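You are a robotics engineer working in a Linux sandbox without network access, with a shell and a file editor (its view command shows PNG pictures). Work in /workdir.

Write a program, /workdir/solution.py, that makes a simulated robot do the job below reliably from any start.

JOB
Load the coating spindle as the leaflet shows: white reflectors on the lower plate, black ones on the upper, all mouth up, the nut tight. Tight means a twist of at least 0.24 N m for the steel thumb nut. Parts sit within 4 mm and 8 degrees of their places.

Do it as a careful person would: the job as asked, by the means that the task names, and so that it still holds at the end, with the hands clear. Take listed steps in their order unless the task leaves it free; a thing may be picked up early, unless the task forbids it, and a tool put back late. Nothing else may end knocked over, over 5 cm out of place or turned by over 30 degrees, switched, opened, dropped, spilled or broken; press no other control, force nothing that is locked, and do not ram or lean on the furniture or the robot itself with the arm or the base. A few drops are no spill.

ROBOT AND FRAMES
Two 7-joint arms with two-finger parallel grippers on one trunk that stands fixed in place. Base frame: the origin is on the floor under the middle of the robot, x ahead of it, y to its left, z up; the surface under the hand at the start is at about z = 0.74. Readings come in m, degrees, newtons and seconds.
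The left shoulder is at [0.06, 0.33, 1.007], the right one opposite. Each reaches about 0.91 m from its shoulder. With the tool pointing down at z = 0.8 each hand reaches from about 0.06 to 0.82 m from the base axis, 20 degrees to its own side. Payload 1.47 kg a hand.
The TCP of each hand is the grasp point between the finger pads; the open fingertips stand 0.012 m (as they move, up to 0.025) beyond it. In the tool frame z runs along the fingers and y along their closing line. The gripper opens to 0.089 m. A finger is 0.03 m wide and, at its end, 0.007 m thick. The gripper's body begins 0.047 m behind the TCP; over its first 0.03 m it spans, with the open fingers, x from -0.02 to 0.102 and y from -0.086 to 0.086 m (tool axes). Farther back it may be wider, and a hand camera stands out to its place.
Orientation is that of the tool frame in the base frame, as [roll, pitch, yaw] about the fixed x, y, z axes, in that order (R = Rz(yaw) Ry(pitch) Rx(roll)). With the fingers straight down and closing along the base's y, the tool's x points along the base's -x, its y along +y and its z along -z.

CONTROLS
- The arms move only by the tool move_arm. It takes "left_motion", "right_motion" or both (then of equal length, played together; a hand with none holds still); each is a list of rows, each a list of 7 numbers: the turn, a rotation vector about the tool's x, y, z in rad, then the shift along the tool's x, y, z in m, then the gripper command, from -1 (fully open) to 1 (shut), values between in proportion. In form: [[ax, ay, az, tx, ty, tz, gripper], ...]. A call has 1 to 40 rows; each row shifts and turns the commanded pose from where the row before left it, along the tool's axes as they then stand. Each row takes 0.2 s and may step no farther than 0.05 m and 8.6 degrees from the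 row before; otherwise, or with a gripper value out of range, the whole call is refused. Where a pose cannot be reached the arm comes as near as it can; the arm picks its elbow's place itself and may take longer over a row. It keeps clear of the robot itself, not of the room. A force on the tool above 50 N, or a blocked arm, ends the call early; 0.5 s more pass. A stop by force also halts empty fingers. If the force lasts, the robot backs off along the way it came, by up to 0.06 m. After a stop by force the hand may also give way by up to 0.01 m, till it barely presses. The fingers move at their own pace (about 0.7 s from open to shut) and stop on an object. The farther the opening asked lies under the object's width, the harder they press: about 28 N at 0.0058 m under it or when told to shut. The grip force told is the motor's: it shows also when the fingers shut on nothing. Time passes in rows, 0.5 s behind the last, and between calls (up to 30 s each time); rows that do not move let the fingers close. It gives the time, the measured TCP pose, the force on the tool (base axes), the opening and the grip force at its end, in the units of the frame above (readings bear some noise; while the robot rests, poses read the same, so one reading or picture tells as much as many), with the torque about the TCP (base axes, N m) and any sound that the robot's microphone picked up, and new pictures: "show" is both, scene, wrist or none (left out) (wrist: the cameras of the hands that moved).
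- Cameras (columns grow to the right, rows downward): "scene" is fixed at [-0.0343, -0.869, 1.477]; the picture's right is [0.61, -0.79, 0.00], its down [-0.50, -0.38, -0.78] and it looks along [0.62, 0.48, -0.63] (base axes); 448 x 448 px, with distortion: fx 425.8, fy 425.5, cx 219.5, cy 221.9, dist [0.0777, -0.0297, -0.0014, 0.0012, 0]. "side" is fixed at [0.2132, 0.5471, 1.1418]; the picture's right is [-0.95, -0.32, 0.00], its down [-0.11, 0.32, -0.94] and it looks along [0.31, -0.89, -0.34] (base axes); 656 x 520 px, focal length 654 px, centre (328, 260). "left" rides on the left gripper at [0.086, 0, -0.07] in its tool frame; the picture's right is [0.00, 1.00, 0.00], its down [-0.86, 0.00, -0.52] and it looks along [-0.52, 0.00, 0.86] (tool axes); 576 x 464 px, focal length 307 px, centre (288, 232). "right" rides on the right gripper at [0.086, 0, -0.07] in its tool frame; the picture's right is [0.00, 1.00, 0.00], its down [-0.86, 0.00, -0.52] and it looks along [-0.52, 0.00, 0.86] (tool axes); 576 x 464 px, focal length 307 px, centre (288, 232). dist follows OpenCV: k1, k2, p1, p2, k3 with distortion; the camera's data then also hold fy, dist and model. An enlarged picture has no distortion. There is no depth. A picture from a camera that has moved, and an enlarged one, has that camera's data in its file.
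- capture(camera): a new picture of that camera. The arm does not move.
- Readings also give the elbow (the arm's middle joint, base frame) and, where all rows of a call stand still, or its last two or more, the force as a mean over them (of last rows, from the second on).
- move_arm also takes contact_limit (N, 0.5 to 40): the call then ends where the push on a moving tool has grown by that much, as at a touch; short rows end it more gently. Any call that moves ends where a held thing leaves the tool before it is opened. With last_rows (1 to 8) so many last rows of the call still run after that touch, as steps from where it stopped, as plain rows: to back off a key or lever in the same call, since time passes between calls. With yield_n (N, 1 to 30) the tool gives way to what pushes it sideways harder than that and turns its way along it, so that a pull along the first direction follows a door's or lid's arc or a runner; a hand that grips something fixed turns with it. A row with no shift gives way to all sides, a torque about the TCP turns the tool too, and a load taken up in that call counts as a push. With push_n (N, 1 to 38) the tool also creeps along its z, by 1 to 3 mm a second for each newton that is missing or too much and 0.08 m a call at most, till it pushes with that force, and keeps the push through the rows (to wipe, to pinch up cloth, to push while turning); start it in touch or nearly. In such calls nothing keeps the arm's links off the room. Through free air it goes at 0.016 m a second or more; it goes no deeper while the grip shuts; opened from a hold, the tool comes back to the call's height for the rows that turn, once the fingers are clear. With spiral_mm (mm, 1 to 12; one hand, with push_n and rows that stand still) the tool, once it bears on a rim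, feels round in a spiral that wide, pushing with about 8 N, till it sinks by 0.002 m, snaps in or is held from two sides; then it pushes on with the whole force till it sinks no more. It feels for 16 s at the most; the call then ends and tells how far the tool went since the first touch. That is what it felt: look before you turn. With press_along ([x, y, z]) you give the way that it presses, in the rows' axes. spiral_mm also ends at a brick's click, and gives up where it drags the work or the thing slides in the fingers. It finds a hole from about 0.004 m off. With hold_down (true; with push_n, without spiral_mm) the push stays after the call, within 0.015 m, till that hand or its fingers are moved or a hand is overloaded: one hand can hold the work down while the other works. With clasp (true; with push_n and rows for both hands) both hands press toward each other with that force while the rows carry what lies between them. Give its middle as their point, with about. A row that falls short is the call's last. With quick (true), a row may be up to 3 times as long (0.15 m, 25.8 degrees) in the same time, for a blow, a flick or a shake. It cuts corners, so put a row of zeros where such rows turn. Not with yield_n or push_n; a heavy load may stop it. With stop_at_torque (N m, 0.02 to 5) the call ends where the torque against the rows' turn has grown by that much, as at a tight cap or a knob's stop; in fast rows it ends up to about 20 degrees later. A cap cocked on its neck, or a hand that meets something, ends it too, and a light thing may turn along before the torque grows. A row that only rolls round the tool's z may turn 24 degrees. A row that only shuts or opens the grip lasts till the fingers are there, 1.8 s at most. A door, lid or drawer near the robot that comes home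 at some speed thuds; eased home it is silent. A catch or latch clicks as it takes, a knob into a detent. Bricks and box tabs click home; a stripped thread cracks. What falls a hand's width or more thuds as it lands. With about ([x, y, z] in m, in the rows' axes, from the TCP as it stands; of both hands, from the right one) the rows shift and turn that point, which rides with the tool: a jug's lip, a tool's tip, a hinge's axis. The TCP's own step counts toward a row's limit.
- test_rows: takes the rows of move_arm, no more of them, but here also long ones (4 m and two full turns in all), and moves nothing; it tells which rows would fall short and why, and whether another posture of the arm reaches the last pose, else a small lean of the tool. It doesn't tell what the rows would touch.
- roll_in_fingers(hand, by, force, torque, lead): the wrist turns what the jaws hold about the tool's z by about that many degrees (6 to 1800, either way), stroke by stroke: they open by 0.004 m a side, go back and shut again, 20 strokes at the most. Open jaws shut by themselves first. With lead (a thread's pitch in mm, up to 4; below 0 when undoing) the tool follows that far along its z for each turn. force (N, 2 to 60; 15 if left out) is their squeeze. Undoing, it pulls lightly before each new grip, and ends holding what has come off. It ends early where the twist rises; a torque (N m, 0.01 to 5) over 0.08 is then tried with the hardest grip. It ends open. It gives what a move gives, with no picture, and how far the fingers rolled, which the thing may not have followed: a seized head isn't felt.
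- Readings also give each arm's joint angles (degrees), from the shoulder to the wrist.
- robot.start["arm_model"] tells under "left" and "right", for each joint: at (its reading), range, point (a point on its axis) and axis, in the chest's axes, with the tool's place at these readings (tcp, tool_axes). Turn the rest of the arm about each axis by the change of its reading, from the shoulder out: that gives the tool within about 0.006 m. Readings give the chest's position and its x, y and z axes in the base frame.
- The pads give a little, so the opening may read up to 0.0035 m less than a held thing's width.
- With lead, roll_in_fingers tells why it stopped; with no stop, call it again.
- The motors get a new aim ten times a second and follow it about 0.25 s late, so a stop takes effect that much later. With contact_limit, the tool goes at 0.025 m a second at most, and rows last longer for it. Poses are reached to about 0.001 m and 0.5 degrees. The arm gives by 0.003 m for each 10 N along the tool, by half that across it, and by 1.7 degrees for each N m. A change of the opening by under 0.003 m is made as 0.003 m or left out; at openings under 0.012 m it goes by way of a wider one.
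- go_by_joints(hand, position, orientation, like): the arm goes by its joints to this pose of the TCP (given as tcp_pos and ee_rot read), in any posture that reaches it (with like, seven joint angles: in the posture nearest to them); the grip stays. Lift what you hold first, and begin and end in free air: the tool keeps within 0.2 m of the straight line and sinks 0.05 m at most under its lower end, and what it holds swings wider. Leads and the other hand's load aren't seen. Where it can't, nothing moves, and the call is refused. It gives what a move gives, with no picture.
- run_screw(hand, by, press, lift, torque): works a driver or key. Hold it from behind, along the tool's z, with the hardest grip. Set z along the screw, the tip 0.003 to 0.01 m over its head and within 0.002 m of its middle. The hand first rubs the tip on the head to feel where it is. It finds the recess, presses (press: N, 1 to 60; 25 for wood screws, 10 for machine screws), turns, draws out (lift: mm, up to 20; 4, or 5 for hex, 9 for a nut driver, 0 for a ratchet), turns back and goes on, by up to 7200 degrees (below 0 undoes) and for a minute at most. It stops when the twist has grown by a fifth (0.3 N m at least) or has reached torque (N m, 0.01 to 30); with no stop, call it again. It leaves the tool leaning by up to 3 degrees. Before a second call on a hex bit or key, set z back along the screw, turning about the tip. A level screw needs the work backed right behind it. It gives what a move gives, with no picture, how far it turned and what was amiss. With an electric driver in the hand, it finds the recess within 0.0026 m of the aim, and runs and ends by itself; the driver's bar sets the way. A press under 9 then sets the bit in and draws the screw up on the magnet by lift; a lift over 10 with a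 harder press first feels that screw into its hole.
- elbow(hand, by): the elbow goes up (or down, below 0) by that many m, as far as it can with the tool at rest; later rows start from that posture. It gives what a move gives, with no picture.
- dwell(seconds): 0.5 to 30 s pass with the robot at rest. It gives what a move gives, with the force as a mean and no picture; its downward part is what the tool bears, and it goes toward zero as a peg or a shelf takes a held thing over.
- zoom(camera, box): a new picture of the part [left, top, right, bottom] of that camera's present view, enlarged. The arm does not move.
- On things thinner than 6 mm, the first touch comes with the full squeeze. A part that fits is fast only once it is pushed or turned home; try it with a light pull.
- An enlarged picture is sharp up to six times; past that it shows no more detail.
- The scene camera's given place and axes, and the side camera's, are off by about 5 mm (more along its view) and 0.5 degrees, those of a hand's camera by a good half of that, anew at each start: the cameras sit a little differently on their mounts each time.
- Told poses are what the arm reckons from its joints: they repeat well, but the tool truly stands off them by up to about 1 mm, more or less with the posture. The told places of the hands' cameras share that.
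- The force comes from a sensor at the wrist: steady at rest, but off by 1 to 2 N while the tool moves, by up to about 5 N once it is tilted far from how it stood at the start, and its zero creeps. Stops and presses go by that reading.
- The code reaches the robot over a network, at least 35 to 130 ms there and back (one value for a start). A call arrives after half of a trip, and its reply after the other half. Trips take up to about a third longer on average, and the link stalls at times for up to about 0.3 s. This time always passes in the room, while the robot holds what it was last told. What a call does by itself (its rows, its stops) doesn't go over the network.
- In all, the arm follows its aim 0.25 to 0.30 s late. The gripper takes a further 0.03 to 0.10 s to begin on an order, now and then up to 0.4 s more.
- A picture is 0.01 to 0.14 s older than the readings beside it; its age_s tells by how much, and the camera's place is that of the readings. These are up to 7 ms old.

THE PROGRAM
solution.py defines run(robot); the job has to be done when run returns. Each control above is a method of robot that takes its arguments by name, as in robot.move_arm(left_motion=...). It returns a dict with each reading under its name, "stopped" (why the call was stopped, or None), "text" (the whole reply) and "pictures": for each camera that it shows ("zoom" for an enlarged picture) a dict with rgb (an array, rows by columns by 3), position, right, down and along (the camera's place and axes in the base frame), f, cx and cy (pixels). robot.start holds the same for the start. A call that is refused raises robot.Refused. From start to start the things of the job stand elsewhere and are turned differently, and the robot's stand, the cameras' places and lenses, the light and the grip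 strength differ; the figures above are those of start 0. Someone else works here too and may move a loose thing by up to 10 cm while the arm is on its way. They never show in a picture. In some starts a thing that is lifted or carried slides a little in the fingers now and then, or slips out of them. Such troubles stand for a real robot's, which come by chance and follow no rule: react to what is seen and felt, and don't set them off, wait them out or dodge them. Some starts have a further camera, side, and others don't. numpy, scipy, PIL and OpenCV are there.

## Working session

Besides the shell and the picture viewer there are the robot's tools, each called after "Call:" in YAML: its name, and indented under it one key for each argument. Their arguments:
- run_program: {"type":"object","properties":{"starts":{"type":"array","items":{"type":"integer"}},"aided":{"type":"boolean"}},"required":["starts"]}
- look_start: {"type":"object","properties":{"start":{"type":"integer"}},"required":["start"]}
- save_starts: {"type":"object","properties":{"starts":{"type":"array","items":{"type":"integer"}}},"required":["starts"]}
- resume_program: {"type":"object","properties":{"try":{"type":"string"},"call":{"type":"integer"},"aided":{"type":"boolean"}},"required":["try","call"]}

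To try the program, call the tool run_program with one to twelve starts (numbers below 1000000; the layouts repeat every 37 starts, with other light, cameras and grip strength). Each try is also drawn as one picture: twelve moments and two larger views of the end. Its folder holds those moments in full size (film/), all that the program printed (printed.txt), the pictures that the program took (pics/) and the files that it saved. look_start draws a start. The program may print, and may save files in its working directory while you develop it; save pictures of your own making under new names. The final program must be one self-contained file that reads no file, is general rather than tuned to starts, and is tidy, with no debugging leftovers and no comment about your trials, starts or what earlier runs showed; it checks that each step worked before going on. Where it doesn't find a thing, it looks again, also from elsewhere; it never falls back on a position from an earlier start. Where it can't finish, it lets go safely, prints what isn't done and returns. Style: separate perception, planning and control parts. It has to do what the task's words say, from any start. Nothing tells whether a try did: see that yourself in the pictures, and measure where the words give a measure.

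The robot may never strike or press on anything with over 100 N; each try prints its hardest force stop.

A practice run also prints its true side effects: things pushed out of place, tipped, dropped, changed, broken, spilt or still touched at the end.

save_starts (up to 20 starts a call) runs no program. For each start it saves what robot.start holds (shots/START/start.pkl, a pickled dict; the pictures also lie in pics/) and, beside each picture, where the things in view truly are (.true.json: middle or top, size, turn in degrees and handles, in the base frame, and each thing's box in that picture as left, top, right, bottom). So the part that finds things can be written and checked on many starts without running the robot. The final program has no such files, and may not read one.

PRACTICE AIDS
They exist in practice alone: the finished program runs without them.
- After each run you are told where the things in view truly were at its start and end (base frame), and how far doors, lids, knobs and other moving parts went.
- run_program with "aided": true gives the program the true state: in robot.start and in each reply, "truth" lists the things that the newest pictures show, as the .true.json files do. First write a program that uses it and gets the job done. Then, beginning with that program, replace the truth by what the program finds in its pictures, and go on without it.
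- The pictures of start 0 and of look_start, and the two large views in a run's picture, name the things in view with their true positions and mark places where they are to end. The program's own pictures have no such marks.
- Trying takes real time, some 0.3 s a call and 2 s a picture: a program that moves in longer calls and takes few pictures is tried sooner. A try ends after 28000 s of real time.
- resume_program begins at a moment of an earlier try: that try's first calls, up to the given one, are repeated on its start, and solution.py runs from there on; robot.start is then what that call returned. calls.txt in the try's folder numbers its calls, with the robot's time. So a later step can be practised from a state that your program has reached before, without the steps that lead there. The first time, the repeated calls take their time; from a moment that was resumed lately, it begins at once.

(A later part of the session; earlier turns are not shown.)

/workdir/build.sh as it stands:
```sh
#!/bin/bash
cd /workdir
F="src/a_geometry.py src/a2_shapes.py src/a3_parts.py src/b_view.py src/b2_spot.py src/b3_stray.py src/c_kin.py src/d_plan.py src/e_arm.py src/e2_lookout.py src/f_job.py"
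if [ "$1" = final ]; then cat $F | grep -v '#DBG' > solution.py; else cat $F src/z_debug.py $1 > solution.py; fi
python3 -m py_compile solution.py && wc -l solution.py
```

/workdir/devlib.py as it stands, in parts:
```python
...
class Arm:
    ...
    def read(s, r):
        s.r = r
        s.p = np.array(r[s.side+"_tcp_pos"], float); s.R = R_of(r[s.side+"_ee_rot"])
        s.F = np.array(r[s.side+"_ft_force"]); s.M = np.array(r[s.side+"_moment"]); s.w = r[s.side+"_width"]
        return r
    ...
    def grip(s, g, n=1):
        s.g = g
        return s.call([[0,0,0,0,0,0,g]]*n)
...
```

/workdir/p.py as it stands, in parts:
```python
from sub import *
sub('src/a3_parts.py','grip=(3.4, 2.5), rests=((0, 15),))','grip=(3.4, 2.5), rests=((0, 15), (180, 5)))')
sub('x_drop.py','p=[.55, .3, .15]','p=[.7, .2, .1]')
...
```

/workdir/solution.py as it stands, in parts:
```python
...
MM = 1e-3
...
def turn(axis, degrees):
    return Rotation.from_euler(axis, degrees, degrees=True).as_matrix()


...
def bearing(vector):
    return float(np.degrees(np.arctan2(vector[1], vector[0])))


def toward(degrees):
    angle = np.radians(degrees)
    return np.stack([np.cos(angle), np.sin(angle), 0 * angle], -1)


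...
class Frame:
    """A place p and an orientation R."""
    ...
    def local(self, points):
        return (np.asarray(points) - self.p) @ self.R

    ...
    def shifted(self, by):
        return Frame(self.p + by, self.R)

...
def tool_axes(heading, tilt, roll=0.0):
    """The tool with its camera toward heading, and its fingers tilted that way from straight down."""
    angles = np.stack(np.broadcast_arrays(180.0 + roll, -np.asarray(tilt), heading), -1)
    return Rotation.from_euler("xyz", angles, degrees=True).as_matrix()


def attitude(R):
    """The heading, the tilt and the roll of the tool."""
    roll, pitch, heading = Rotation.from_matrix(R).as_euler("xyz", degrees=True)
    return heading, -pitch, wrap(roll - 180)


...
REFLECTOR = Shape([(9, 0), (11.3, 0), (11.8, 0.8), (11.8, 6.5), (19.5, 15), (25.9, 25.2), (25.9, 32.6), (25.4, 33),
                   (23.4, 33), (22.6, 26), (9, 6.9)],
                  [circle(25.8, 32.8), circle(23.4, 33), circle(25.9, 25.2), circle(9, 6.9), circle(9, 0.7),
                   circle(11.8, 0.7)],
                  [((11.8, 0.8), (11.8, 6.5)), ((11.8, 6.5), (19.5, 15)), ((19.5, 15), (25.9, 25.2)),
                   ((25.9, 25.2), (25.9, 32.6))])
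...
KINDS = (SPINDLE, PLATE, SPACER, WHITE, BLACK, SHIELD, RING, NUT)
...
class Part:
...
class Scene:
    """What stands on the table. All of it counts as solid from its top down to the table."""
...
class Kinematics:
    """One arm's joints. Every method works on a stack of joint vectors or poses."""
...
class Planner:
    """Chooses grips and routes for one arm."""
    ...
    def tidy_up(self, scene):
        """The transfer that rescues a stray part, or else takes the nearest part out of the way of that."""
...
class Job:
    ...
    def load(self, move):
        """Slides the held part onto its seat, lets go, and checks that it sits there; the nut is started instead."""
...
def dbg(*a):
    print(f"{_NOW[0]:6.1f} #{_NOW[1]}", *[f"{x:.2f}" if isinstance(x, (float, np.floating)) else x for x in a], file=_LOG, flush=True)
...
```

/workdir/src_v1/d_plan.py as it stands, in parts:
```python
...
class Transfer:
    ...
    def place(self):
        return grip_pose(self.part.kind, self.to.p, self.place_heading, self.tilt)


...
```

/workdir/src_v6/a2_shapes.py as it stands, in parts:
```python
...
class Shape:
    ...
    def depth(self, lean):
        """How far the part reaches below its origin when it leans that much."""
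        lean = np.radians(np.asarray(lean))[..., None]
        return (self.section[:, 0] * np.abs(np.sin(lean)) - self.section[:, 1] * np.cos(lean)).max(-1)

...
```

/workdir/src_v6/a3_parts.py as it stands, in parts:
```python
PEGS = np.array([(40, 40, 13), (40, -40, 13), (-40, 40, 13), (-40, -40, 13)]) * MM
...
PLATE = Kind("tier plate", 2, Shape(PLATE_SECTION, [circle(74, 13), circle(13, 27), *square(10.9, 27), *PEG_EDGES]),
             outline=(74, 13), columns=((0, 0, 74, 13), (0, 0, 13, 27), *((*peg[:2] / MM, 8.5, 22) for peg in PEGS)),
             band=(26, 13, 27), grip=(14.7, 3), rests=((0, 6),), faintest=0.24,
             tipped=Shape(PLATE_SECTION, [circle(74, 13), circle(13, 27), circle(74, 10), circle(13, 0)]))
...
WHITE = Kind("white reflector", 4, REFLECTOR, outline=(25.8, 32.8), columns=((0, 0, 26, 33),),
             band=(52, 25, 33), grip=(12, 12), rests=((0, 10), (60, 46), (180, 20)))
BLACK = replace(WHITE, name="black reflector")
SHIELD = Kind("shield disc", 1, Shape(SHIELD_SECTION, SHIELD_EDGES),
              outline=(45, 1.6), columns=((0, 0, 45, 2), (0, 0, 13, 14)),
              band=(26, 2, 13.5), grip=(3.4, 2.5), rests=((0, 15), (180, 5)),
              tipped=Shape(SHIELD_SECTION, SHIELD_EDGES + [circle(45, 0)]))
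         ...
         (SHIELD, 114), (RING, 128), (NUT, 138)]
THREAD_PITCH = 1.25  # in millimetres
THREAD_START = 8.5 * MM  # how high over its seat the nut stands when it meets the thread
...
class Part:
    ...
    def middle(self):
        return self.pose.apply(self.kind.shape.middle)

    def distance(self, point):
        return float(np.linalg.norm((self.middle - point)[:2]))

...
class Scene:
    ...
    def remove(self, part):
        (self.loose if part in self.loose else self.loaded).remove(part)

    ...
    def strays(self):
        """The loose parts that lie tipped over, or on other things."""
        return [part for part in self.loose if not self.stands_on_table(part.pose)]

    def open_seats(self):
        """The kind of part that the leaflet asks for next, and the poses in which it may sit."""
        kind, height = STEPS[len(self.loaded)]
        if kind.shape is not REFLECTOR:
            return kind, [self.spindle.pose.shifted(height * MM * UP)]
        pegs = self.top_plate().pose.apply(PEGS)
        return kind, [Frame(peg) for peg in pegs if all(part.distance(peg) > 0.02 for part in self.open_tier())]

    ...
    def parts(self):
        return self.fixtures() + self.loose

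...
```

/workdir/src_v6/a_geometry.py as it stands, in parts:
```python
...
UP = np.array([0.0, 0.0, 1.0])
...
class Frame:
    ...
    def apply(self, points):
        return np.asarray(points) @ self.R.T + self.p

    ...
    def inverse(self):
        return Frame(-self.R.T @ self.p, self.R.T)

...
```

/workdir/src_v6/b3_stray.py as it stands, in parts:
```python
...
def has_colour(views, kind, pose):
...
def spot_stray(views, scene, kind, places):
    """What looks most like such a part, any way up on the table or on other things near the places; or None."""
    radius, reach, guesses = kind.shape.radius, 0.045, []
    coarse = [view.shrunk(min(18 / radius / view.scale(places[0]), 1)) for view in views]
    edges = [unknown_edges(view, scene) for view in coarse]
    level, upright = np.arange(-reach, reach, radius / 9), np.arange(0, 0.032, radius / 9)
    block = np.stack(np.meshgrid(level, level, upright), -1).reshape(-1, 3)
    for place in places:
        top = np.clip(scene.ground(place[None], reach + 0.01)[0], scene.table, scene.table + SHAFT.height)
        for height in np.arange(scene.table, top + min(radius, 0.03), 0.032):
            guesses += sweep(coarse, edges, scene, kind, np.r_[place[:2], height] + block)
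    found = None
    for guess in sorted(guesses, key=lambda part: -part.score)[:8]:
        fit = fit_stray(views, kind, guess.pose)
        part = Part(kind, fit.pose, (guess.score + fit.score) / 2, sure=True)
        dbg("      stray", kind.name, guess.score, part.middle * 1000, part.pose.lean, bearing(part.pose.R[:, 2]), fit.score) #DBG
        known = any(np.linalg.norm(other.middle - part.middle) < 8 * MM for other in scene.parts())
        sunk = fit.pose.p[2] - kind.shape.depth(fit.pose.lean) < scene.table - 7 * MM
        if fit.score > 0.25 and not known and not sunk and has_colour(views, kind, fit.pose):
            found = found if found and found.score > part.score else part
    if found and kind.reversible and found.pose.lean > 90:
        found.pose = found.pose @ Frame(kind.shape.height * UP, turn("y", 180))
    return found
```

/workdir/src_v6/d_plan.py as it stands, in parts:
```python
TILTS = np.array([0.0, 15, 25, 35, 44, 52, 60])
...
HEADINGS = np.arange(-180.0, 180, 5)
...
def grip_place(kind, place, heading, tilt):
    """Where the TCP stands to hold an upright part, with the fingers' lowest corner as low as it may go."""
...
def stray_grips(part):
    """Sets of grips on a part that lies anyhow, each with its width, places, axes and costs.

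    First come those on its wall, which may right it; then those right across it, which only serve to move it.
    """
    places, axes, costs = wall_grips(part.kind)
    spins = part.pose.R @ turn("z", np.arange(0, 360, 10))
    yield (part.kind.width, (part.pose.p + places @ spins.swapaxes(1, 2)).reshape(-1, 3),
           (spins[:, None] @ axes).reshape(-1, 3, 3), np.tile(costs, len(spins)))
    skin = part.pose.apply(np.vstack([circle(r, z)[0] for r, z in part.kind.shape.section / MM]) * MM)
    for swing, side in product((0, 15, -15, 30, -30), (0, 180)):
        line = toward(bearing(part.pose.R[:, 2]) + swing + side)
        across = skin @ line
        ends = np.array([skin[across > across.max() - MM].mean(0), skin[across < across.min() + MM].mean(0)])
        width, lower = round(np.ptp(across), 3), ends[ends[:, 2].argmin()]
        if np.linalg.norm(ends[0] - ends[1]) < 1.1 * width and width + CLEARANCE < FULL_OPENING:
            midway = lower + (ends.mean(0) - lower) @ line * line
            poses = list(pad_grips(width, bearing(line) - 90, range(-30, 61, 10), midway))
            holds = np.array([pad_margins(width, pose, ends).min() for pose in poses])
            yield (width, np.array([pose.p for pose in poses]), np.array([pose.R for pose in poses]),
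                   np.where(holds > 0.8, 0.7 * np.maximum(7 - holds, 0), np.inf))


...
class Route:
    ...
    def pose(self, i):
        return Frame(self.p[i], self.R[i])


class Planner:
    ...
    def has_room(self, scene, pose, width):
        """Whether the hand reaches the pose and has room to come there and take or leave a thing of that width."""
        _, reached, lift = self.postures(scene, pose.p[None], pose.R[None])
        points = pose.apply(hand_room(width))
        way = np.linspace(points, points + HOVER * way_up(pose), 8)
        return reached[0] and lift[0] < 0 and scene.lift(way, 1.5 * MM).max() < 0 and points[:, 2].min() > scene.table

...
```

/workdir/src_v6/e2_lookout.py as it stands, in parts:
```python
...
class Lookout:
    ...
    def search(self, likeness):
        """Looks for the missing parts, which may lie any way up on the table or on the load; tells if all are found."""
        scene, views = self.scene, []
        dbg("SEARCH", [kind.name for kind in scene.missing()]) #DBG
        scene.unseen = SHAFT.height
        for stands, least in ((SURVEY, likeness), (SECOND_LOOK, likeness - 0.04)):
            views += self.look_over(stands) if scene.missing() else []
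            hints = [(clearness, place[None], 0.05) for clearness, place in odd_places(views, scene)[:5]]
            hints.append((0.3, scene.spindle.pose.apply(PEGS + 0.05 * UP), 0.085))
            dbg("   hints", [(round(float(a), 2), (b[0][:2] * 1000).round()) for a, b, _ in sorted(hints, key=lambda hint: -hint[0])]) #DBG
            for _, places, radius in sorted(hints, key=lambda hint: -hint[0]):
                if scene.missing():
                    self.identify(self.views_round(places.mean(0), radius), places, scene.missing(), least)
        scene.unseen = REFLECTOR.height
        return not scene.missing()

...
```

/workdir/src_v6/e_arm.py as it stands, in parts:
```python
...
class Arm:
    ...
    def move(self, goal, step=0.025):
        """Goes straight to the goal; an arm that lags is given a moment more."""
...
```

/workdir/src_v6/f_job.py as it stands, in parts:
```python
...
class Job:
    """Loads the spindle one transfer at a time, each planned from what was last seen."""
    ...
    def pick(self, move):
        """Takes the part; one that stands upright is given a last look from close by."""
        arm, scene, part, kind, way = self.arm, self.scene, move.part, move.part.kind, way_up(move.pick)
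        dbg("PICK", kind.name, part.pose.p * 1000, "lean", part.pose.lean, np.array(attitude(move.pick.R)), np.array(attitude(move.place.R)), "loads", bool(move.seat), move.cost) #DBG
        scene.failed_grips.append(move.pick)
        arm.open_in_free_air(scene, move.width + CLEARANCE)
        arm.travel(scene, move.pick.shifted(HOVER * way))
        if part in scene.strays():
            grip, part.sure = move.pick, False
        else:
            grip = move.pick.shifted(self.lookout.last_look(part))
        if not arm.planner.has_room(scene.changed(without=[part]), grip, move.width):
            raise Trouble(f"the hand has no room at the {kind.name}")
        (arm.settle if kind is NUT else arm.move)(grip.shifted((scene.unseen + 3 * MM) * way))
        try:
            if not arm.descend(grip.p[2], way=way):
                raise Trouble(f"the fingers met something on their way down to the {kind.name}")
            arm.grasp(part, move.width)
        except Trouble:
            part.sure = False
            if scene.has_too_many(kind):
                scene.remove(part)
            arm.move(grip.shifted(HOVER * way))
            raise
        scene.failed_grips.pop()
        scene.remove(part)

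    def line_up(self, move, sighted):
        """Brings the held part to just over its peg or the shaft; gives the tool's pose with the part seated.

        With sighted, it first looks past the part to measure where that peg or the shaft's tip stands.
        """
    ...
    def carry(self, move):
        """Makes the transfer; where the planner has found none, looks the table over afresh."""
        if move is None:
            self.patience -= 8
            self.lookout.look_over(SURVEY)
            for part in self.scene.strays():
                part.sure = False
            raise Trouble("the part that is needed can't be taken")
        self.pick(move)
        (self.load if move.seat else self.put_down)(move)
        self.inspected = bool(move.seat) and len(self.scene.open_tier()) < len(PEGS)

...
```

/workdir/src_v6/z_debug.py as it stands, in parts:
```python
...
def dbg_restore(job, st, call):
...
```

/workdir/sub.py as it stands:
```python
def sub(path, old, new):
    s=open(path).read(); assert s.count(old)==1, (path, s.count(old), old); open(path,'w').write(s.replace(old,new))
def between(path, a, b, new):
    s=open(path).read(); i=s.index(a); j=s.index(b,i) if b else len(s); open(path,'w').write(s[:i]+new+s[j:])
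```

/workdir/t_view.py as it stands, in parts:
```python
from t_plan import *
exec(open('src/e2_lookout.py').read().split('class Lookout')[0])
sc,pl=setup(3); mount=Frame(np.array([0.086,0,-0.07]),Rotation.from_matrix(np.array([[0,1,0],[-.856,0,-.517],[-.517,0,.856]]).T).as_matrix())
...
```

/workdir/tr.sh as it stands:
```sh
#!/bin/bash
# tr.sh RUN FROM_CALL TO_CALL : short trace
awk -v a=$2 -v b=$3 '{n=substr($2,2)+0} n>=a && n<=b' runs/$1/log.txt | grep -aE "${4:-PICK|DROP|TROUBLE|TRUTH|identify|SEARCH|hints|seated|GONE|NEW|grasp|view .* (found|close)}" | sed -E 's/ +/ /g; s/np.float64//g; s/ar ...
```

```bash
cd /workdir && python3 - <<'E'
from sub import *
sub("src/a3_parts.py", '''    def open_seats(self):''', '''    def riders(self, carrier):
        """The stray parts that lie on that one."""
        return [part for part in self.strays() if part is not carrier and part.middle[2] > carrier.middle[2]
                and part.distance(carrier.middle) < carrier.kind.shape.radius]

    def open_seats(self):''')
sub("src/f_job.py", '''        self.pick(move)
        (self.load if move.seat else self.put_down)(move)
''', '''        riders = self.scene.riders(move.part)
        self.pick(move)
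        for rider in riders:
            rider.pose, rider.sure = move.place @ move.pick.inverse() @ rider.pose, False
        (self.load if move.seat else self.put_down)(move)
''')
E
sed -n 1,92p src/a_geometry.py; cat src/b_view.py
```

```text
"""Load the coating spindle in the order of its leaflet.

The file has four parts: geometry (frames and the shapes of the parts), perception, planning, and
control (the arm's moves and the job itself). Lengths are in metres and angles in degrees, except
that the shapes are written in millimetres and joint vectors are in radians.
"""
from contextlib import suppress
from copy import copy
from dataclasses import dataclass, field, replace
from functools import lru_cache
from itertools import chain, islice, product

import cv2
import numpy as np
from scipy.optimize import least_squares
from scipy.spatial.transform import Rotation

# ======================================================================================== geometry

MM = 1e-3
UP = np.array([0.0, 0.0, 1.0])


def turn(axis, degrees):
    return Rotation.from_euler(axis, degrees, degrees=True).as_matrix()


def wrap(degrees, period=360.0):
    return (degrees + period / 2) % period - period / 2


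def bearing(vector):
    return float(np.degrees(np.arctan2(vector[1], vector[0])))


def toward(degrees):
    angle = np.radians(degrees)
    return np.stack([np.cos(angle), np.sin(angle), 0 * angle], -1)


@dataclass(frozen=True)
class Frame:
    """A place p and an orientation R."""
    p: np.ndarray
    R: np.ndarray = field(default_factory=lambda: np.eye(3))

    def __matmul__(self, other):
        return Frame(self.apply(other.p), self.R @ other.R)

    def apply(self, points):
        return np.asarray(points) @ self.R.T + self.p

    def local(self, points):
        return (np.asarray(points) - self.p) @ self.R

    def inverse(self):
        return Frame(-self.R.T @ self.p, self.R.T)

    def shifted(self, by):
        return Frame(self.p + by, self.R)

    def nudged(self, step):
        """Shifted by step[:3] and turned about its own origin by the rotation vector step[3:]."""
        return Frame(self.p + step[:3], Rotation.from_rotvec(step[3:6]).as_matrix() @ self.R)

    @property
    def lean(self):
        return float(np.degrees(np.arccos(np.clip(self.R[2, 2], -1, 1))))

    @property
    def yaw(self):
        return bearing(self.R[:, 0])


ORIGIN = Frame(np.zeros(3))


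def angle_between(a, b):
    return float(np.degrees(np.arccos(np.clip((np.trace(a.R @ b.R.T) - 1) / 2, -1, 1))))


def tool_axes(heading, tilt, roll=0.0):
    """The tool with its camera toward heading, and its fingers tilted that way from straight down."""
    angles = np.stack(np.broadcast_arrays(180.0 + roll, -np.asarray(tilt), heading), -1)
    return Rotation.from_euler("xyz", angles, degrees=True).as_matrix()


def attitude(R):
    """The heading, the tilt and the roll of the tool."""
    roll, pitch, heading = Rotation.from_matrix(R).as_euler("xyz", degrees=True)
    return heading, -pitch, wrap(roll - 180)


# ====================================================================================== perception

@dataclass
class Camera:
    """A pinhole camera on a hand. Pixel (0, 0) is the middle of the first pixel."""
    pose: Frame
    f: float
    centre: np.ndarray
    size: np.ndarray
    hand: Hand

    def project(self, points):
        local = self.pose.local(points)
        return self.f * local[..., :2] / np.maximum(local[..., 2:], MM) + self.centre

    def scale(self, point):
        """Pixels to the metre at that point."""
        return self.f / max(self.pose.local(point)[2], 0.02)

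    def normals(self, points, tangents):
        step = self.project(points + 0.1 * MM * tangents) - self.project(points)
        return step[:, ::-1] * [1, -1] / (np.linalg.norm(step, axis=1, keepdims=True) + 1e-9)

    def shows(self, points, border=3):
        """Which points lie inside the picture and not behind the fingers."""
        pixels = self.project(points)
        inside = ((pixels > border) & (pixels < self.size - 1 - border)).all(1)
        return inside & ~self.hand.hides(points, self.pose.p)


class View(Camera):
    """A picture, with the camera that took it."""

    def __init__(self, picture, hand, mount_error):
        self.rgb = np.asarray(picture["rgb"], np.uint8)
        axes = Rotation.from_matrix(np.c_[picture["right"], picture["down"], picture["along"]]).as_matrix()
        self.told = Frame(np.array(picture["position"]), axes)
        super().__init__(self.told @ ORIGIN.nudged(mount_error), picture["f"],
                         np.array([picture["cx"], picture["cy"]]) - 0.5, np.array(self.rgb.shape[1::-1]), hand)
        self.table_colour = np.median(self.rgb[:self.size[1] * 5 // 8:4, ::4].reshape(-1, 3), axis=0)
        self.gradients = {}

    def shrunk(self, factor):
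        view = copy(self)
        view.rgb, view.gradients = cv2.resize(self.rgb, None, fx=factor, fy=factor, interpolation=cv2.INTER_AREA), {}
        view.f, view.centre = self.f * factor, (self.centre + 0.5) * factor - 0.5
        view.size = np.array(view.rgb.shape[1::-1])
        return view

    def colours(self, grid, blur):
        """The picture's colours at a grid of points."""
        smooth, pixels = cv2.GaussianBlur(self.rgb.astype(np.float32), (0, 0), blur), self.project(grid)
        return cv2.remap(smooth, pixels.astype(np.float32), None, cv2.INTER_LINEAR, borderMode=cv2.BORDER_REPLICATE)

    def edge_strength(self, pixels, normals, blur, levelled=False):
        """The change of colour across the normals: in units of the grain, or levelled to 0..1."""
        if blur not in self.gradients:
            smooth = cv2.GaussianBlur(np.sqrt(self.rgb.astype(np.float32)), (0, 0), blur)
            dx, dy = cv2.Sobel(smooth, -1, 1, 0), cv2.Sobel(smooth, -1, 0, 1)
            grain = np.percentile(np.linalg.norm(dx[::3, ::3], axis=2), 40) + 0.03 / blur
            strongest = cv2.dilate(np.sqrt((dx * dx + dy * dy).sum(2)), np.ones((5, 5)))
            self.gradients[blur] = dx / grain, dy / grain, strongest / grain
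        dx, dy, strongest = (cv2.remap(image, pixels.astype(np.float32), None, cv2.INTER_LINEAR)
                             for image in self.gradients[blur])
        strength = np.linalg.norm(dx * normals[..., :1] + dy * normals[..., 1:], axis=-1)
        return (strength / (strongest + 3)) ** 2 if levelled else strength

    def tint(self, points):
        """The colour at the points against the table's, in logarithms: brightness and yellowness."""
        pixels = self.project(points[self.shows(points)]).round().astype(int)
        if len(pixels) < len(points) / 3:
            return np.nan, np.nan
        colour = np.log((np.median(self.rgb[pixels[:, 1], pixels[:, 0]], axis=0) + 6) / (self.table_colour + 6))
        return colour.mean(), colour[0] - colour[2]


def visible_edges(view, shape, pose):
    """The shape's edge points that the view shows, in the shape's frame, and the edges' normals in the picture."""
    points, tangents = shape.edges(pose.local(view.pose.p))
    shown = view.shows(pose.apply(points))
    return points[shown], view.normals(pose.apply(points[shown]), tangents[shown] @ pose.R.T)


@dataclass
class EdgeMatch:
    """Edge points of a shape, and where one view shows them."""
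    view: View
    points: np.ndarray
    pixels: np.ndarray
    normals: np.ndarray
    weights: np.ndarray
    sought: int

    def misses(self, pose):
        """How far, in millimetres, the shape's edges at that pose lie from those in the picture."""
        off = ((self.view.project(pose.apply(self.points)) - self.pixels) * self.normals).sum(1)
        return off / self.view.scale(pose.p) / MM


def match_edges(view, shape, pose, reach):
    """For each visible edge point, the nearest clear edge of the picture within reach of it."""
    points, normals = visible_edges(view, shape, pose)
    pixels, span = view.project(pose.apply(points)), max(reach * view.scale(pose.p), 1.5)
    offsets = np.linspace(-span, span, 21)
    if not len(points):
        return EdgeMatch(view, points, pixels, normals, np.zeros(0), 0)
    strength = view.edge_strength(pixels[:, None] + offsets[:, None] * normals[:, None], normals[:, None],
                                  0.9 if span < 7 else 1.6)
    left, mid, right = strength[:, :-2], strength[:, 1:-1], strength[:, 2:]
    peaks = np.where((mid > left) & (mid >= right), mid * np.exp(-(offsets[1:-1] / span) ** 2), 0)
    rows, best = np.arange(len(points)), peaks.argmax(1)
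    left, mid, right = left[rows, best], mid[rows, best], right[rows, best]
    found = (peaks[rows, best] > 0) & (mid > 3)
    offset = offsets[best + 1] + 0.05 * span * (left - right) / np.minimum(left - 2 * mid + right, -1e-6)
    pixels = pixels + offset[:, None] * normals
    return EdgeMatch(view, points[found], pixels[found], normals[found], (mid / (mid + 8))[found], len(points))
```

```bash
cd /workdir && python3 - <<'E'
from sub import *
sub("src/f_job.py", '''        for rider in riders:
            rider.pose, rider.sure = move.place @ move.pick.inverse() @ rider.pose, False
        (self.load if move.seat else self.put_down)(move)
''', '''        (self.load if move.seat else self.put_down)(move)
        for rider in riders:
            rider.pose, rider.sure = move.place @ move.pick.inverse() @ rider.pose, False
''')
sub("src/e2_lookout.py", '''            hints.append((0.3, scene.spindle.pose.apply(PEGS + 0.05 * UP), 0.085))
''', '''            hints.append((0.3, scene.spindle.pose.apply(PEGS + 0.05 * UP), 0.085))
            hints += [(0.15, part.pose.apply(PEGS), 0.085) for part in scene.loose if part.kind in (PLATE, SHIELD)]
''')
sub("src/e2_lookout.py", '''which may lie any way up on the table or on the load; tells if all are found."""''', '''which may lie any way up on the table or on others; tells if all are found."""''')
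E
grep -n "^166 \|^17[0-9] \|^26[0-9] " runs/034_start130/state.txt | cut -c1-60; sed -n 160,168p runs/034_start130/calls.txt | cut -c1-150; cat x_exp.py | head -30; ls runs/034_start130 | head -20
```

```text
9:166 {'spindle': ('spindle', [0.60982, -0.39016, 0.74], [0.
10:173 {'spindle': ('spindle', [0.60982, -0.39016, 0.74], [0
15:265 {'spindle': ('spindle', [0.60982, -0.39016, 0.74], [0
160 221.3 s move_arm
161 223.6 s move_arm
162 225.2 s move_arm
163 227.0 s move_arm
164 228.4 s move_arm
165 229.9 s go_by_joints
166 230.8 s move_arm
167 232.2 s move_arm
168 235.0 s go_by_joints

def run(robot):
    job = Job(robot); a = job.arm; idle = job.idle_arm
    idle.move(idle.pose.shifted(0.05 * UP), Frame(np.array([0.35, 0.5, 1.15]), idle.pose.R))
    g = Frame(np.array([0.6, -0.39, 1.0]), tool_axes(0, 0))
    q = a.kinematics.upright(g.p[None], g.R[None])[0][0]
    a.go_by_joints(g, q); dbg("j", rel(a.pose, g))
    cmd = g
    def step(d, n=1, **kw):
        nonlocal cmd
        a.play([[0, 0, 0, *(cmd.R.T @ (np.array(d) * MM / n)).tolist(), -1.0]] * n, **kw); cmd = cmd.shifted(np.array(d) * MM)
        dbg(rel(cmd, g)[:3], "err", rel(a.pose, cmd), np.degrees(a.joints))
    for i in range(3): step([0, 0, 0])
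    for i in range(12): step([0.25, 0, 0])
    for i in range(8): step([-0.25, 0, 0])
    for i in range(10): step([0, 0.25, 0])
    for i in range(10): step([0, 0, -4])
    for i in range(4): step([0, 0, -8], 3, contact_limit=6)
calls.txt
film
film.png
log.txt
pics
printed.txt
solution.py
state.txt
v001.pkl
v001_survey.jpg
v002.pkl
v002_survey.jpg
v003.pkl
v003_survey.jpg
v004.pkl
v004_survey.jpg
v005.pkl
v005_survey.jpg
v006.pkl
v006_survey.jpg
```

```bash
cd /workdir && ST=$(grep "^166 " runs/034_start130/state.txt | head -1 | cut -d' ' -f2-) && cat > x_res.py <<E


def run(robot):
    job = Job(robot)
    dbg_restore(job, $ST, 166)
    job.run()
E
./build.sh x_res.py
```

```text
2219 solution.py
```

Call:
resume_program:
  try: "034_start130"
  call: 166
  aided: true

```text
start 130: the program crashed; ended at 233 s after 0 calls; force stops 0; side effects: none; picture: runs/035_start130/film.png
truly, at the start (base frame, m): tier plate middle [0.695, -0.21, 0.753], turned -97.0 degrees; brass spacer middle [0.547, -0.558, 0.751], turned -146.0 degrees; white raw reflector middle [0.481, -0.065, 0.756], turned 69.0 degrees; white raw reflector middle [0.412, -0.163, 0.756], turned -32.0 degrees; white raw reflector middle [0.555, -0.178, 0.756], turned 77.0 degrees; white raw reflector middle [0.351, -0.402, 0.756], turned -104.0 degrees; tier plate middle [0.692, -0.586, 0.753], turned -82.0 degrees; brass spacer middle [0.419, -0.615, 0.751], turned 47.0 degrees; black raw reflector middle [0.455, -0.368, 0.756], turned -126.0 degrees; black raw reflector middle [0.456, -0.546, 0.756], turned -101.0 degrees; black raw reflector middle [0.734, -0.375, 0.756], turned 40.0 degrees; black raw reflector middle [0.483, -0.619, 0.756], turned -177.0 degrees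; shield disc middle [0.735, 0.023, 0.747], turned 120.0 degrees; lot ring middle [0.603, 0.016, 0.745], turned 39.0 degrees; steel thumb nut middle [0.488, -0.272, 0.747], turned 73.0 degrees; coating spindle middle [0.61, -0.39, 0.815], turned -90.0 degrees
truly, at the end (base frame, m): tier plate middle [0.61, -0.39, 0.77], turned -90.0 degrees; brass spacer middle [0.61, -0.39, 0.795], turned -136.0 degrees; white raw reflector middle [0.59, -0.341, 0.788], turned -11.0 degrees; white raw reflector middle [0.651, -0.437, 0.787], turned -66.0 degrees; white raw reflector middle [0.65, -0.351, 0.786], turned 88.0 degrees; white raw reflector middle [0.571, -0.43, 0.786], turned -66.0 degrees; tier plate middle [0.666, -0.514, 0.773], turned -87.0 degrees; brass spacer middle [0.419, -0.615, 0.751], turned 47.0 degrees; black raw reflector middle [0.455, -0.368, 0.756], turned -126.0 degrees; black raw reflector middle [0.456, -0.546, 0.756], turned -101.0 degrees; black raw reflector middle [0.734, -0.375, 0.756], turned 40.0 degrees; black raw reflector middle [0.483, -0.619, 0.756], turned -177.0 degrees; shield disc middle [0.735, 0.023, 0.747], turned 120.0 degrees; lot ring middle [0.603, 0.016, 0.745], turned 39.0 degrees; steel thumb nut middle [0.488, -0.272, 0.747], turned 73.0 degrees; coating spindle middle [0.61, -0.39, 0.815], turned -90.0 degrees
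Traceback (most recent call last):
  File "solution.py", line 2217, in run
    job = Job(robot)
  File "solution.py", line 1936, in __init__
    self.arm, self.idle_arm = Arm(robot, "right"), Arm(robot, "left")
                              ~~~^^^^^^^^^^^^^^^^
  File "solution.py", line 1503, in __init__
    self.lens = View(robot.start["pictures"][side], self.hand(), self.mount_error)
                     ~~~~~~~~~~~~~~~~~~~~~~~^^^^^^
KeyError: 'right'
```

```bash
cd /workdir && python3 - <<'E'
from sub import *
sub("x_res.py", "    job = Job(robot)\n", '''    for side in ("left", "right"): robot.start["pictures"][side] = robot.capture(camera=side)["pictures"][side]
    job = Job(robot)
''')
E
./build.sh x_res.py
```

```text
2220 solution.py
```

Call:
resume_program:
  try: "034_start130"
  call: 166
  aided: true

```text
start 130: the program ran to its end; ended at 1196 s after 509 calls; force stops 0; side effects: none; picture: runs/036_start130/film.png
truly, at the start (base frame, m): tier plate middle [0.695, -0.21, 0.753], turned -97.0 degrees; brass spacer middle [0.547, -0.558, 0.751], turned -146.0 degrees; white raw reflector middle [0.481, -0.065, 0.756], turned 69.0 degrees; white raw reflector middle [0.412, -0.163, 0.756], turned -32.0 degrees; white raw reflector middle [0.555, -0.178, 0.756], turned 77.0 degrees; white raw reflector middle [0.351, -0.402, 0.756], turned -104.0 degrees; tier plate middle [0.692, -0.586, 0.753], turned -82.0 degrees; brass spacer middle [0.419, -0.615, 0.751], turned 47.0 degrees; black raw reflector middle [0.455, -0.368, 0.756], turned -126.0 degrees; black raw reflector middle [0.456, -0.546, 0.756], turned -101.0 degrees; black raw reflector middle [0.734, -0.375, 0.756], turned 40.0 degrees; black raw reflector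 middle [0.483, -0.619, 0.756], turned -177.0 degrees; shield disc middle [0.735, 0.023, 0.747], turned 120.0 degrees; lot ring middle [0.603, 0.016, 0.745], turned 39.0 degrees; steel thumb nut middle [0.488, -0.272, 0.747], turned 73.0 degrees; coating spindle middle [0.61, -0.39, 0.815], turned -90.0 degrees
truly, at the end (base frame, m): tier plate middle [0.61, -0.39, 0.769], turned -90.0 degrees; white raw reflector middle [0.649, -0.429, 0.785], turned -2.0 degrees; white raw reflector middle [0.649, -0.35, 0.785], turned 88.0 degrees; white raw reflector middle [0.569, -0.429, 0.785], turned -66.0 degrees; tier plate middle [0.61, -0.39, 0.818], turned -1.0 degrees; brass spacer middle [0.61, -0.39, 0.843], turned 32.0 degrees; black raw reflector middle [0.649, -0.43, 0.834], turned -125.0 degrees; black raw reflector middle [0.572, -0.35, 0.834], turned -71.0 degrees; black raw reflector middle [0.65, -0.351, 0.834], turned 43.0 degrees; black raw reflector middle [0.57, -0.429, 0.834], turned -146.0 degrees; shield disc middle [0.611, -0.39, 0.861], turned 85.0 degrees; lot ring middle [0.61, -0.39, 0.873], turned 9.0 degrees; steel thumb nut middle [0.61, -0.39, 0.885], turned 15.0 degrees; coating spindle middle [0.61, -0.39, 0.815], turned -90.0 degrees; folded blue shorts middle [0.544, 0.468, 0.764], turned -89.0 degrees
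A white reflector isn't seen on its peg any more.
A white reflector isn't seen on its peg any more.
The nut withstands a twist of 0.41 N m.
The spindle is loaded and the nut is tight.
```

```bash
cd /workdir && ./tr.sh 036_start130 166 420 "PICK|TROUBLE|identify|SEARCH|hints|GONE|NEW" | cut -c1-170 | head -50
```

```text
 243.5 #173 TROUBLE off peg white r.
 243.5 #173 TROUBLE off peg white r.
 243.5 #173 SEARCH ['tier plate', 'white r.']
 269.6 #185 hints [(0.48, ([ 661., -509.])), (0.4, ([ 705., -554.])), (0.36, ([ 626., -554.])), (0.3, ([ 650., -350.])), (0.17, ([ 601., -478.])), (0.15, ([776., 61.])), 
 277.8 #191 identify [ 661.07 -508.91 740. ] ('tier plate', ([ 665.38, -514.53, 772.83]), 24, -79, (0.37))
 287.0 #197 identify [ 704.82 -553.91 740. ] ('tier plate', ([ 665.01, -512.6 , 768.64]), 156, 101, (0.39))
 294.3 #203 identify [ 626.07 -553.91 740. ] ('tier plate', ([ 664.91, -512.89, 769.14]), 159, 107, (0.31))
 304.3 #209 identify [ 649.85 -350.19 803. ] ('white r.', ([ 590.22, -341.75, 788.6 ]), 2, -43, (0.55))
 327.4 #215 identify [ 601.07 -477.66 740. ] None
 336.4 #221 identify [776.45 60.77 753. ] None
 348.2 #227 identify [ 469.82 -581.41 740. ] None
 384.9 #245 hints [(0.41, ([ 707., -553.])), (0.3, ([ 650., -350.])), (0.27, ([ 626., -558.])), (0.25, ([ 596., -484.])), (0.15, ([776., 60.])), (0.11, ([ 506., -648.])),
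 395.1 #251 identify [ 707.32 -552.66 740. ] ('tier plate', ([ 665.23, -512.7 , 769.79]), 156, 102, (0.37))
 405.2 #257 identify [ 649.85 -350.19 803. ] ('white r.', ([ 652.56, -438.69, 788.61]), 23, -94, (0.3))
 429.5 #263 identify [ 626.07 -557.66 740. ] ('tier plate', ([ 665.35, -514.26, 772.72]), 24, -79, (0.4))
 437.2 #269 identify [ 596.07 -483.91 740. ] None
 446.1 #275 identify [776.29 60.4 753. ] None
 456.5 #281 identify [ 506.07 -647.66 740. ] None
 464.7 #287 identify [ 437.32 -627.66 740. ] None
 464.7 #287 SEARCH ['white r.']
 495.2 #299 hints [(0.3, ([ 650., -350.])), (0.15, ([773., 64.])), (0.15, ([ 717., -533.])), (0.12, ([ 777., -366.])), (0.12, ([ 479., -403.])), (0.1, ([ 480., -576.]))]
 506.1 #305 identify [ 649.85 -350.19 803. ] ('white r.', ([ 650.76, -434.03, 786.11]), 35, -83, (0.34))
 525.3 #311 identify [773.42 63.9 753. ] None
 537.9 #317 identify [ 716.84 -533.5 759.34] ('white r.', ([ 651.3 , -435.57, 785.66]), 29, -85, (0.35))
 550.0 #323 identify [ 777.32 -366.41 740. ] None
 558.9 #329 identify [ 478.57 -402.66 740. ] None
 567.0 #335 identify [ 479.82 -576.41 740. ] None
 604.0 #353 hints [(0.3, ([ 650., -350.])), (0.15, ([776., 61.])), (0.15, ([ 717., -533.])), (0.11, ([ 776., -369.])), (0.11, ([ 506., -648.])), (0.1, ([ 479., -400.]))]
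 617.1 #359 identify [ 649.85 -350.19 803. ] ('white r.', ([ 652.62, -437.19, 785.08]), 27, -86, (0.33))
 617.1 #359 PICK white r. [ 589.82 -341.37 772.11] lean 1.92 [-20.44 3.22 0.73] [15. 5. 0.] loads False 0.03
 671.9 #384 identify [ 575.96 -210.46 756.5 ] ('white r.', ([ 578.67, -211.98, 756.03]), 4, -21, (0.56))
 671.9 #384 PICK tier plate [ 664.28 -508.88 760.38] lean 23.94 [-67.88 -13.53 4.46] [-40. 10. 0.] loads False 0.06
 714.3 #408 identify [ 526.93 -736.12 753.5 ] ('tier plate', ([ 527.95, -736.8 , 753.54]), 0, -56, (0.63))
 714.3 #408 PICK white r. [ 652.03 -429.72 770.38] lean 27.01 [-79.86 -11.89 2.66] [-25. 15. 0.] loads False 0.14
```

View /workdir/runs/036_start130/film.png

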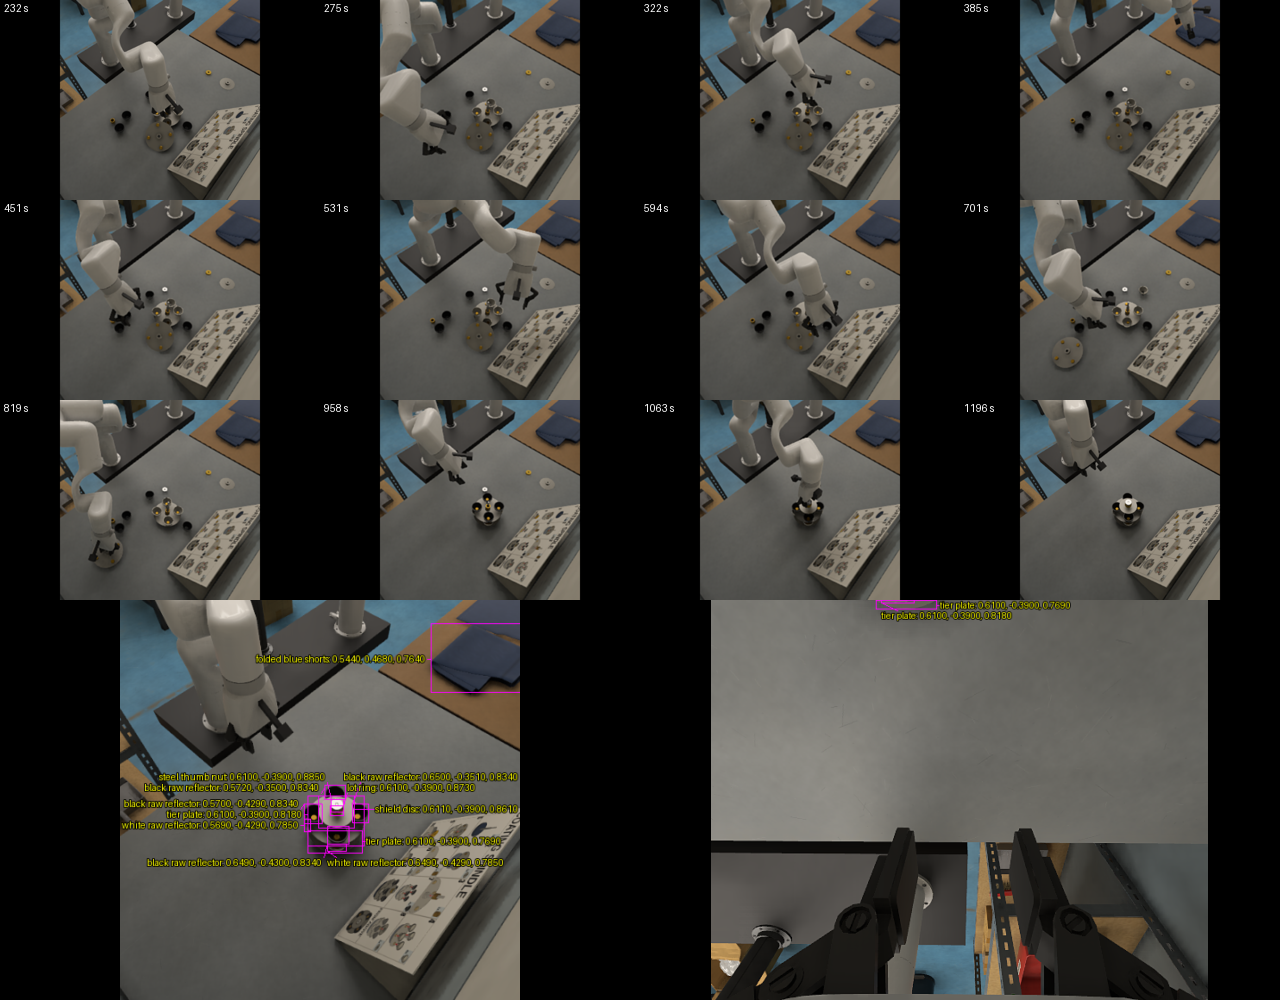

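```bash
cd /workdir && ./build.sh final >/dev/null && cat > t_rider.py <<'E'
import pickle, numpy as np
exec(open("solution.py").read())
st = eval([l for l in open("runs/034_start130/state.txt") if l.startswith("265 ")][-1].split(" ",1)[1])
kinds = {k.name: k for k in KINDS}
g = lambda t: Part(kinds[t[0]], Frame(np.array(t[1]), Rotation.from_rotvec(t[2]).as_matrix()), sure=True)
sc = Scene(0.74)
sc.spindle, sc.loaded, sc.loose = g(st["spindle"]), [g(t) for t in st["loaded"]], [g(t) for t in st["loose"]]
sc.leaflet, sc.unseen = Frame(np.array(st["leaflet"][0]), turn("z", st["leaflet"][1])), REFLECTOR.height
import glob
start = pickle.load(open(glob.glob("shots/19/start.pkl")[0], "rb"))
pl = Planner(Kinematics(start, "right"))
m = pl.tidy_up(sc)
print(m.part.kind.name, m.place.p, [(r.kind.name, r.middle) for r in sc.riders(m.part)])
for r in sc.riders(m.part):
    r.pose = m.place @ m.pick.inverse() @ r.pose
    print(r.middle, r.pose.lean)
m.part.pose = m.place @ m.pick.inverse() @ m.part.pose
m = pl.tidy_up(sc); print(m and (m.part.kind.name, attitude(m.pick.R), m.cost))
E
python3 t_rider.py; python3 unused.py; awk 'length>120' solution.py; wc -l solution.py
```

```text
tier plate [ 0.52781994 -0.7366566   0.77954697] [('white reflector', array([ 0.66545435, -0.49571788,  0.77001287]))]
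[ 0.48796943 -0.70360436  0.77001287] 178.93104779327714
('tier plate', (np.float64(-40.00000000000001), np.float64(-0.0), np.float64(0.0)), np.float64(0.026169380387197547))
2121 solution.py
```

```bash
cd /workdir && cat src/a2_shapes.py && python3 - <<'E'
from sub import *
sub("src/a3_parts.py", '''BLACK = replace(WHITE, name="black reflector")
''', '''BLACK = replace(WHITE, name="black reflector")
NECK = replace(WHITE, band=(23.6, 26.5, 32), grip=(27.5, 2))  # a reflector that stands on its mouth, by its narrow end
''')
sub("src/a3_parts.py", '''    def open_seats(self):''', '''    def way_from_under_load(self, part):
        """The shift that takes a part on the table out from under the rim of the load, so that it can be lifted."""
        points = self.spindle.pose.local(part.pose.apply(part.kind.shape.points))
        overhang = LOAD_RADIUS - np.hypot(*points[points[:, 2] < LOAD_UNDERSIDE].T[:2]).min(initial=np.inf)
        if not self.loaded or overhang < 0:
            return np.zeros(3)
        return overhang * toward(bearing(part.middle - self.spindle.pose.p)) + 2 * MM * UP

    def open_seats(self):''')
sub("src/a3_parts.py", '''THREAD_PITCH = 1.25''', '''LOAD_RADIUS, LOAD_UNDERSIDE = 85 * MM, 25 * MM
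THREAD_PITCH = 1.25''')
sub("src/d_plan.py", '''    First come those on its wall, which may right it; then those right across it, which only serve to move it.
''', '''    First come those on its wall, which may right it; then those on its neck or right across it, which only move it.
''')
sub("src/d_plan.py", '''    skin = part.pose.apply(np.vstack(''', '''    if part.kind.shape is REFLECTOR and part.pose.lean > 170:
        tilt, heading = (grid.ravel() for grid in np.meshgrid(TILTS[:3], HEADINGS))
        mouth = part.pose.apply(REFLECTOR.height * UP)
        yield NECK.width, grip_place(NECK, mouth, heading, tilt), tool_axes(heading, tilt), np.zeros(len(tilt))
    skin = part.pose.apply(np.vstack(''')
sub("src/f_job.py", '''        scene.failed_grips.pop()
        scene.remove(part)
''', '''        scene.failed_grips.pop()
        scene.remove(part)
        aside = scene.way_from_under_load(part)
        if aside.any() and arm.planner.has_room(scene, grip.shifted(aside), move.width):
            dbg("   FROM UNDER", aside * 1000) #DBG
            arm.move(arm.aim.shifted(aside), step=0.01)
''')
sub("src/b3_stray.py", '''        known = any(np.linalg.norm(other.middle - part.middle) < 8 * MM for other in scene.parts())
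        sunk = fit.pose.p[2] - kind.shape.depth(fit.pose.lean) < scene.table - 7 * MM
        if fit.score > 0.25 and not known and not sunk and has_colour(views, kind, fit.pose):
            found = found if found and found.score > part.score else part
''', '''        known = any(np.linalg.norm(other.middle - part.middle) < 8 * MM for other in scene.parts())
        over_table = fit.pose.p[2] - kind.shape.depth(fit.pose.lean) - scene.table
        if over_table < 3 * MM:
            part.pose = fit.pose.shifted(-over_table * UP)
        if fit.score > 0.25 and not known and over_table > -7 * MM and has_colour(views, kind, fit.pose):
            found = found if found and found.score > part.score else part
''')
E
./build.sh final; python3 t_rider.py; awk 'length>120' solution.py
```

```text
def circle(radius, z, centre=(0.0, 0.0)):
    """Points and tangents of a level circle."""
    angle = np.linspace(0, 2 * np.pi, int(np.clip(radius * 3, 24, 96)), endpoint=False)
    out = np.c_[np.cos(angle), np.sin(angle), 0 * angle]
    return np.array([*centre, z]) + radius * out, np.cross(UP, out)


def segment(a, b, count=8):
    """Points and tangents of a straight edge, without its ends."""
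    a, b = np.array(a, float), np.array(b, float)
    return a + np.linspace(0.12, 0.88, count)[:, None] * (b - a), np.tile((b - a) / np.linalg.norm(b - a), (count, 1))


def square(side, z):
    corners = [(x * side / 2, y * side / 2, z) for x, y in ((1, 1), (-1, 1), (-1, -1), (1, -1))]
    return [segment(corners[i - 1], corners[i]) for i in range(4)]


class Shape:
    """A turned part: its half section (radius, height), the edges that show in pictures, and its smooth walls."""
    GRID = 10

    def __init__(self, section, edges, walls=()):
        self.section, self.walls = np.array(section) * MM, np.array(walls).reshape(-1, 2, 2) * MM
        self.radius, self.height = self.section.max(0)
        self.middle = self.height / 2 * UP
        self.points = np.vstack([points for points, _ in edges]) * MM
        self.tangents = np.vstack([tangents for _, tangents in edges])
        cells = np.round(np.array(section) * self.GRID).astype(np.int32)
        solid = cv2.fillPoly(np.zeros(cells.max(0)[::-1] + 3, np.uint8), [cells], 1)
        self.solid = cv2.erode(solid, np.ones((3, 3), np.uint8)).astype(bool)

    def edges(self, eye):
        """Points and tangents of the edges and of the walls' outlines that show, all in the part's own frame."""
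        edges = [(self.points, self.tangents)]
        for (r0, z0), (r1, z1) in self.walls:
            grazing = (r0 + (eye[2] - z0) * (r1 - r0) / (z1 - z0)) / (np.hypot(*eye[:2]) + 1e-9)
            for side in (-1, 1) if abs(grazing) < 0.95 else ():
                out = toward(bearing(eye) + side * np.degrees(np.arccos(grazing)))
                edges.append(segment(r0 * out + z0 * UP, r1 * out + z1 * UP, int((z1 - z0) / (2 * MM)) + 1))
        points, tangents = (np.vstack(each) for each in zip(*edges))
        shown = ~self.hides(points, eye)
        return points[shown], tangents[shown]

    def depth(self, lean):
        """How far the part reaches below its origin when it leans that much."""
        lean = np.radians(np.asarray(lean))[..., None]
        return (self.section[:, 0] * np.abs(np.sin(lean)) - self.section[:, 1] * np.cos(lean)).max(-1)

    def hides(self, points, eye):
        """Which of the points the part hides from the eye, all in the part's own frame."""
        rays = (eye - points) / np.linalg.norm(eye - points, axis=1, keepdims=True)
        steps = np.r_[np.geomspace(0.5, 4, 8), np.arange(5.5, 160, 1.5)]
        along = (points[:, None] / MM + steps[:, None] * rays[:, None]) * self.GRID
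        r = np.minimum(np.hypot(along[..., 0], along[..., 1]).round().astype(int), self.solid.shape[1] - 1)
        z = np.clip(along[..., 2].round().astype(int), -1, self.solid.shape[0] - 1)
        return self.solid[z, r].any(1)

2140 solution.py
white reflector [ 0.54867456 -0.71183712  0.79289735] []
('white reflector', (np.float64(-48.256924898684375), np.float64(-13.93113759913049), np.float64(0.014309876817151235)), np.float64(18.472087991437018))
```

```bash
cd /workdir && ./build.sh x_drop.py
```

```text
2263 solution.py
```

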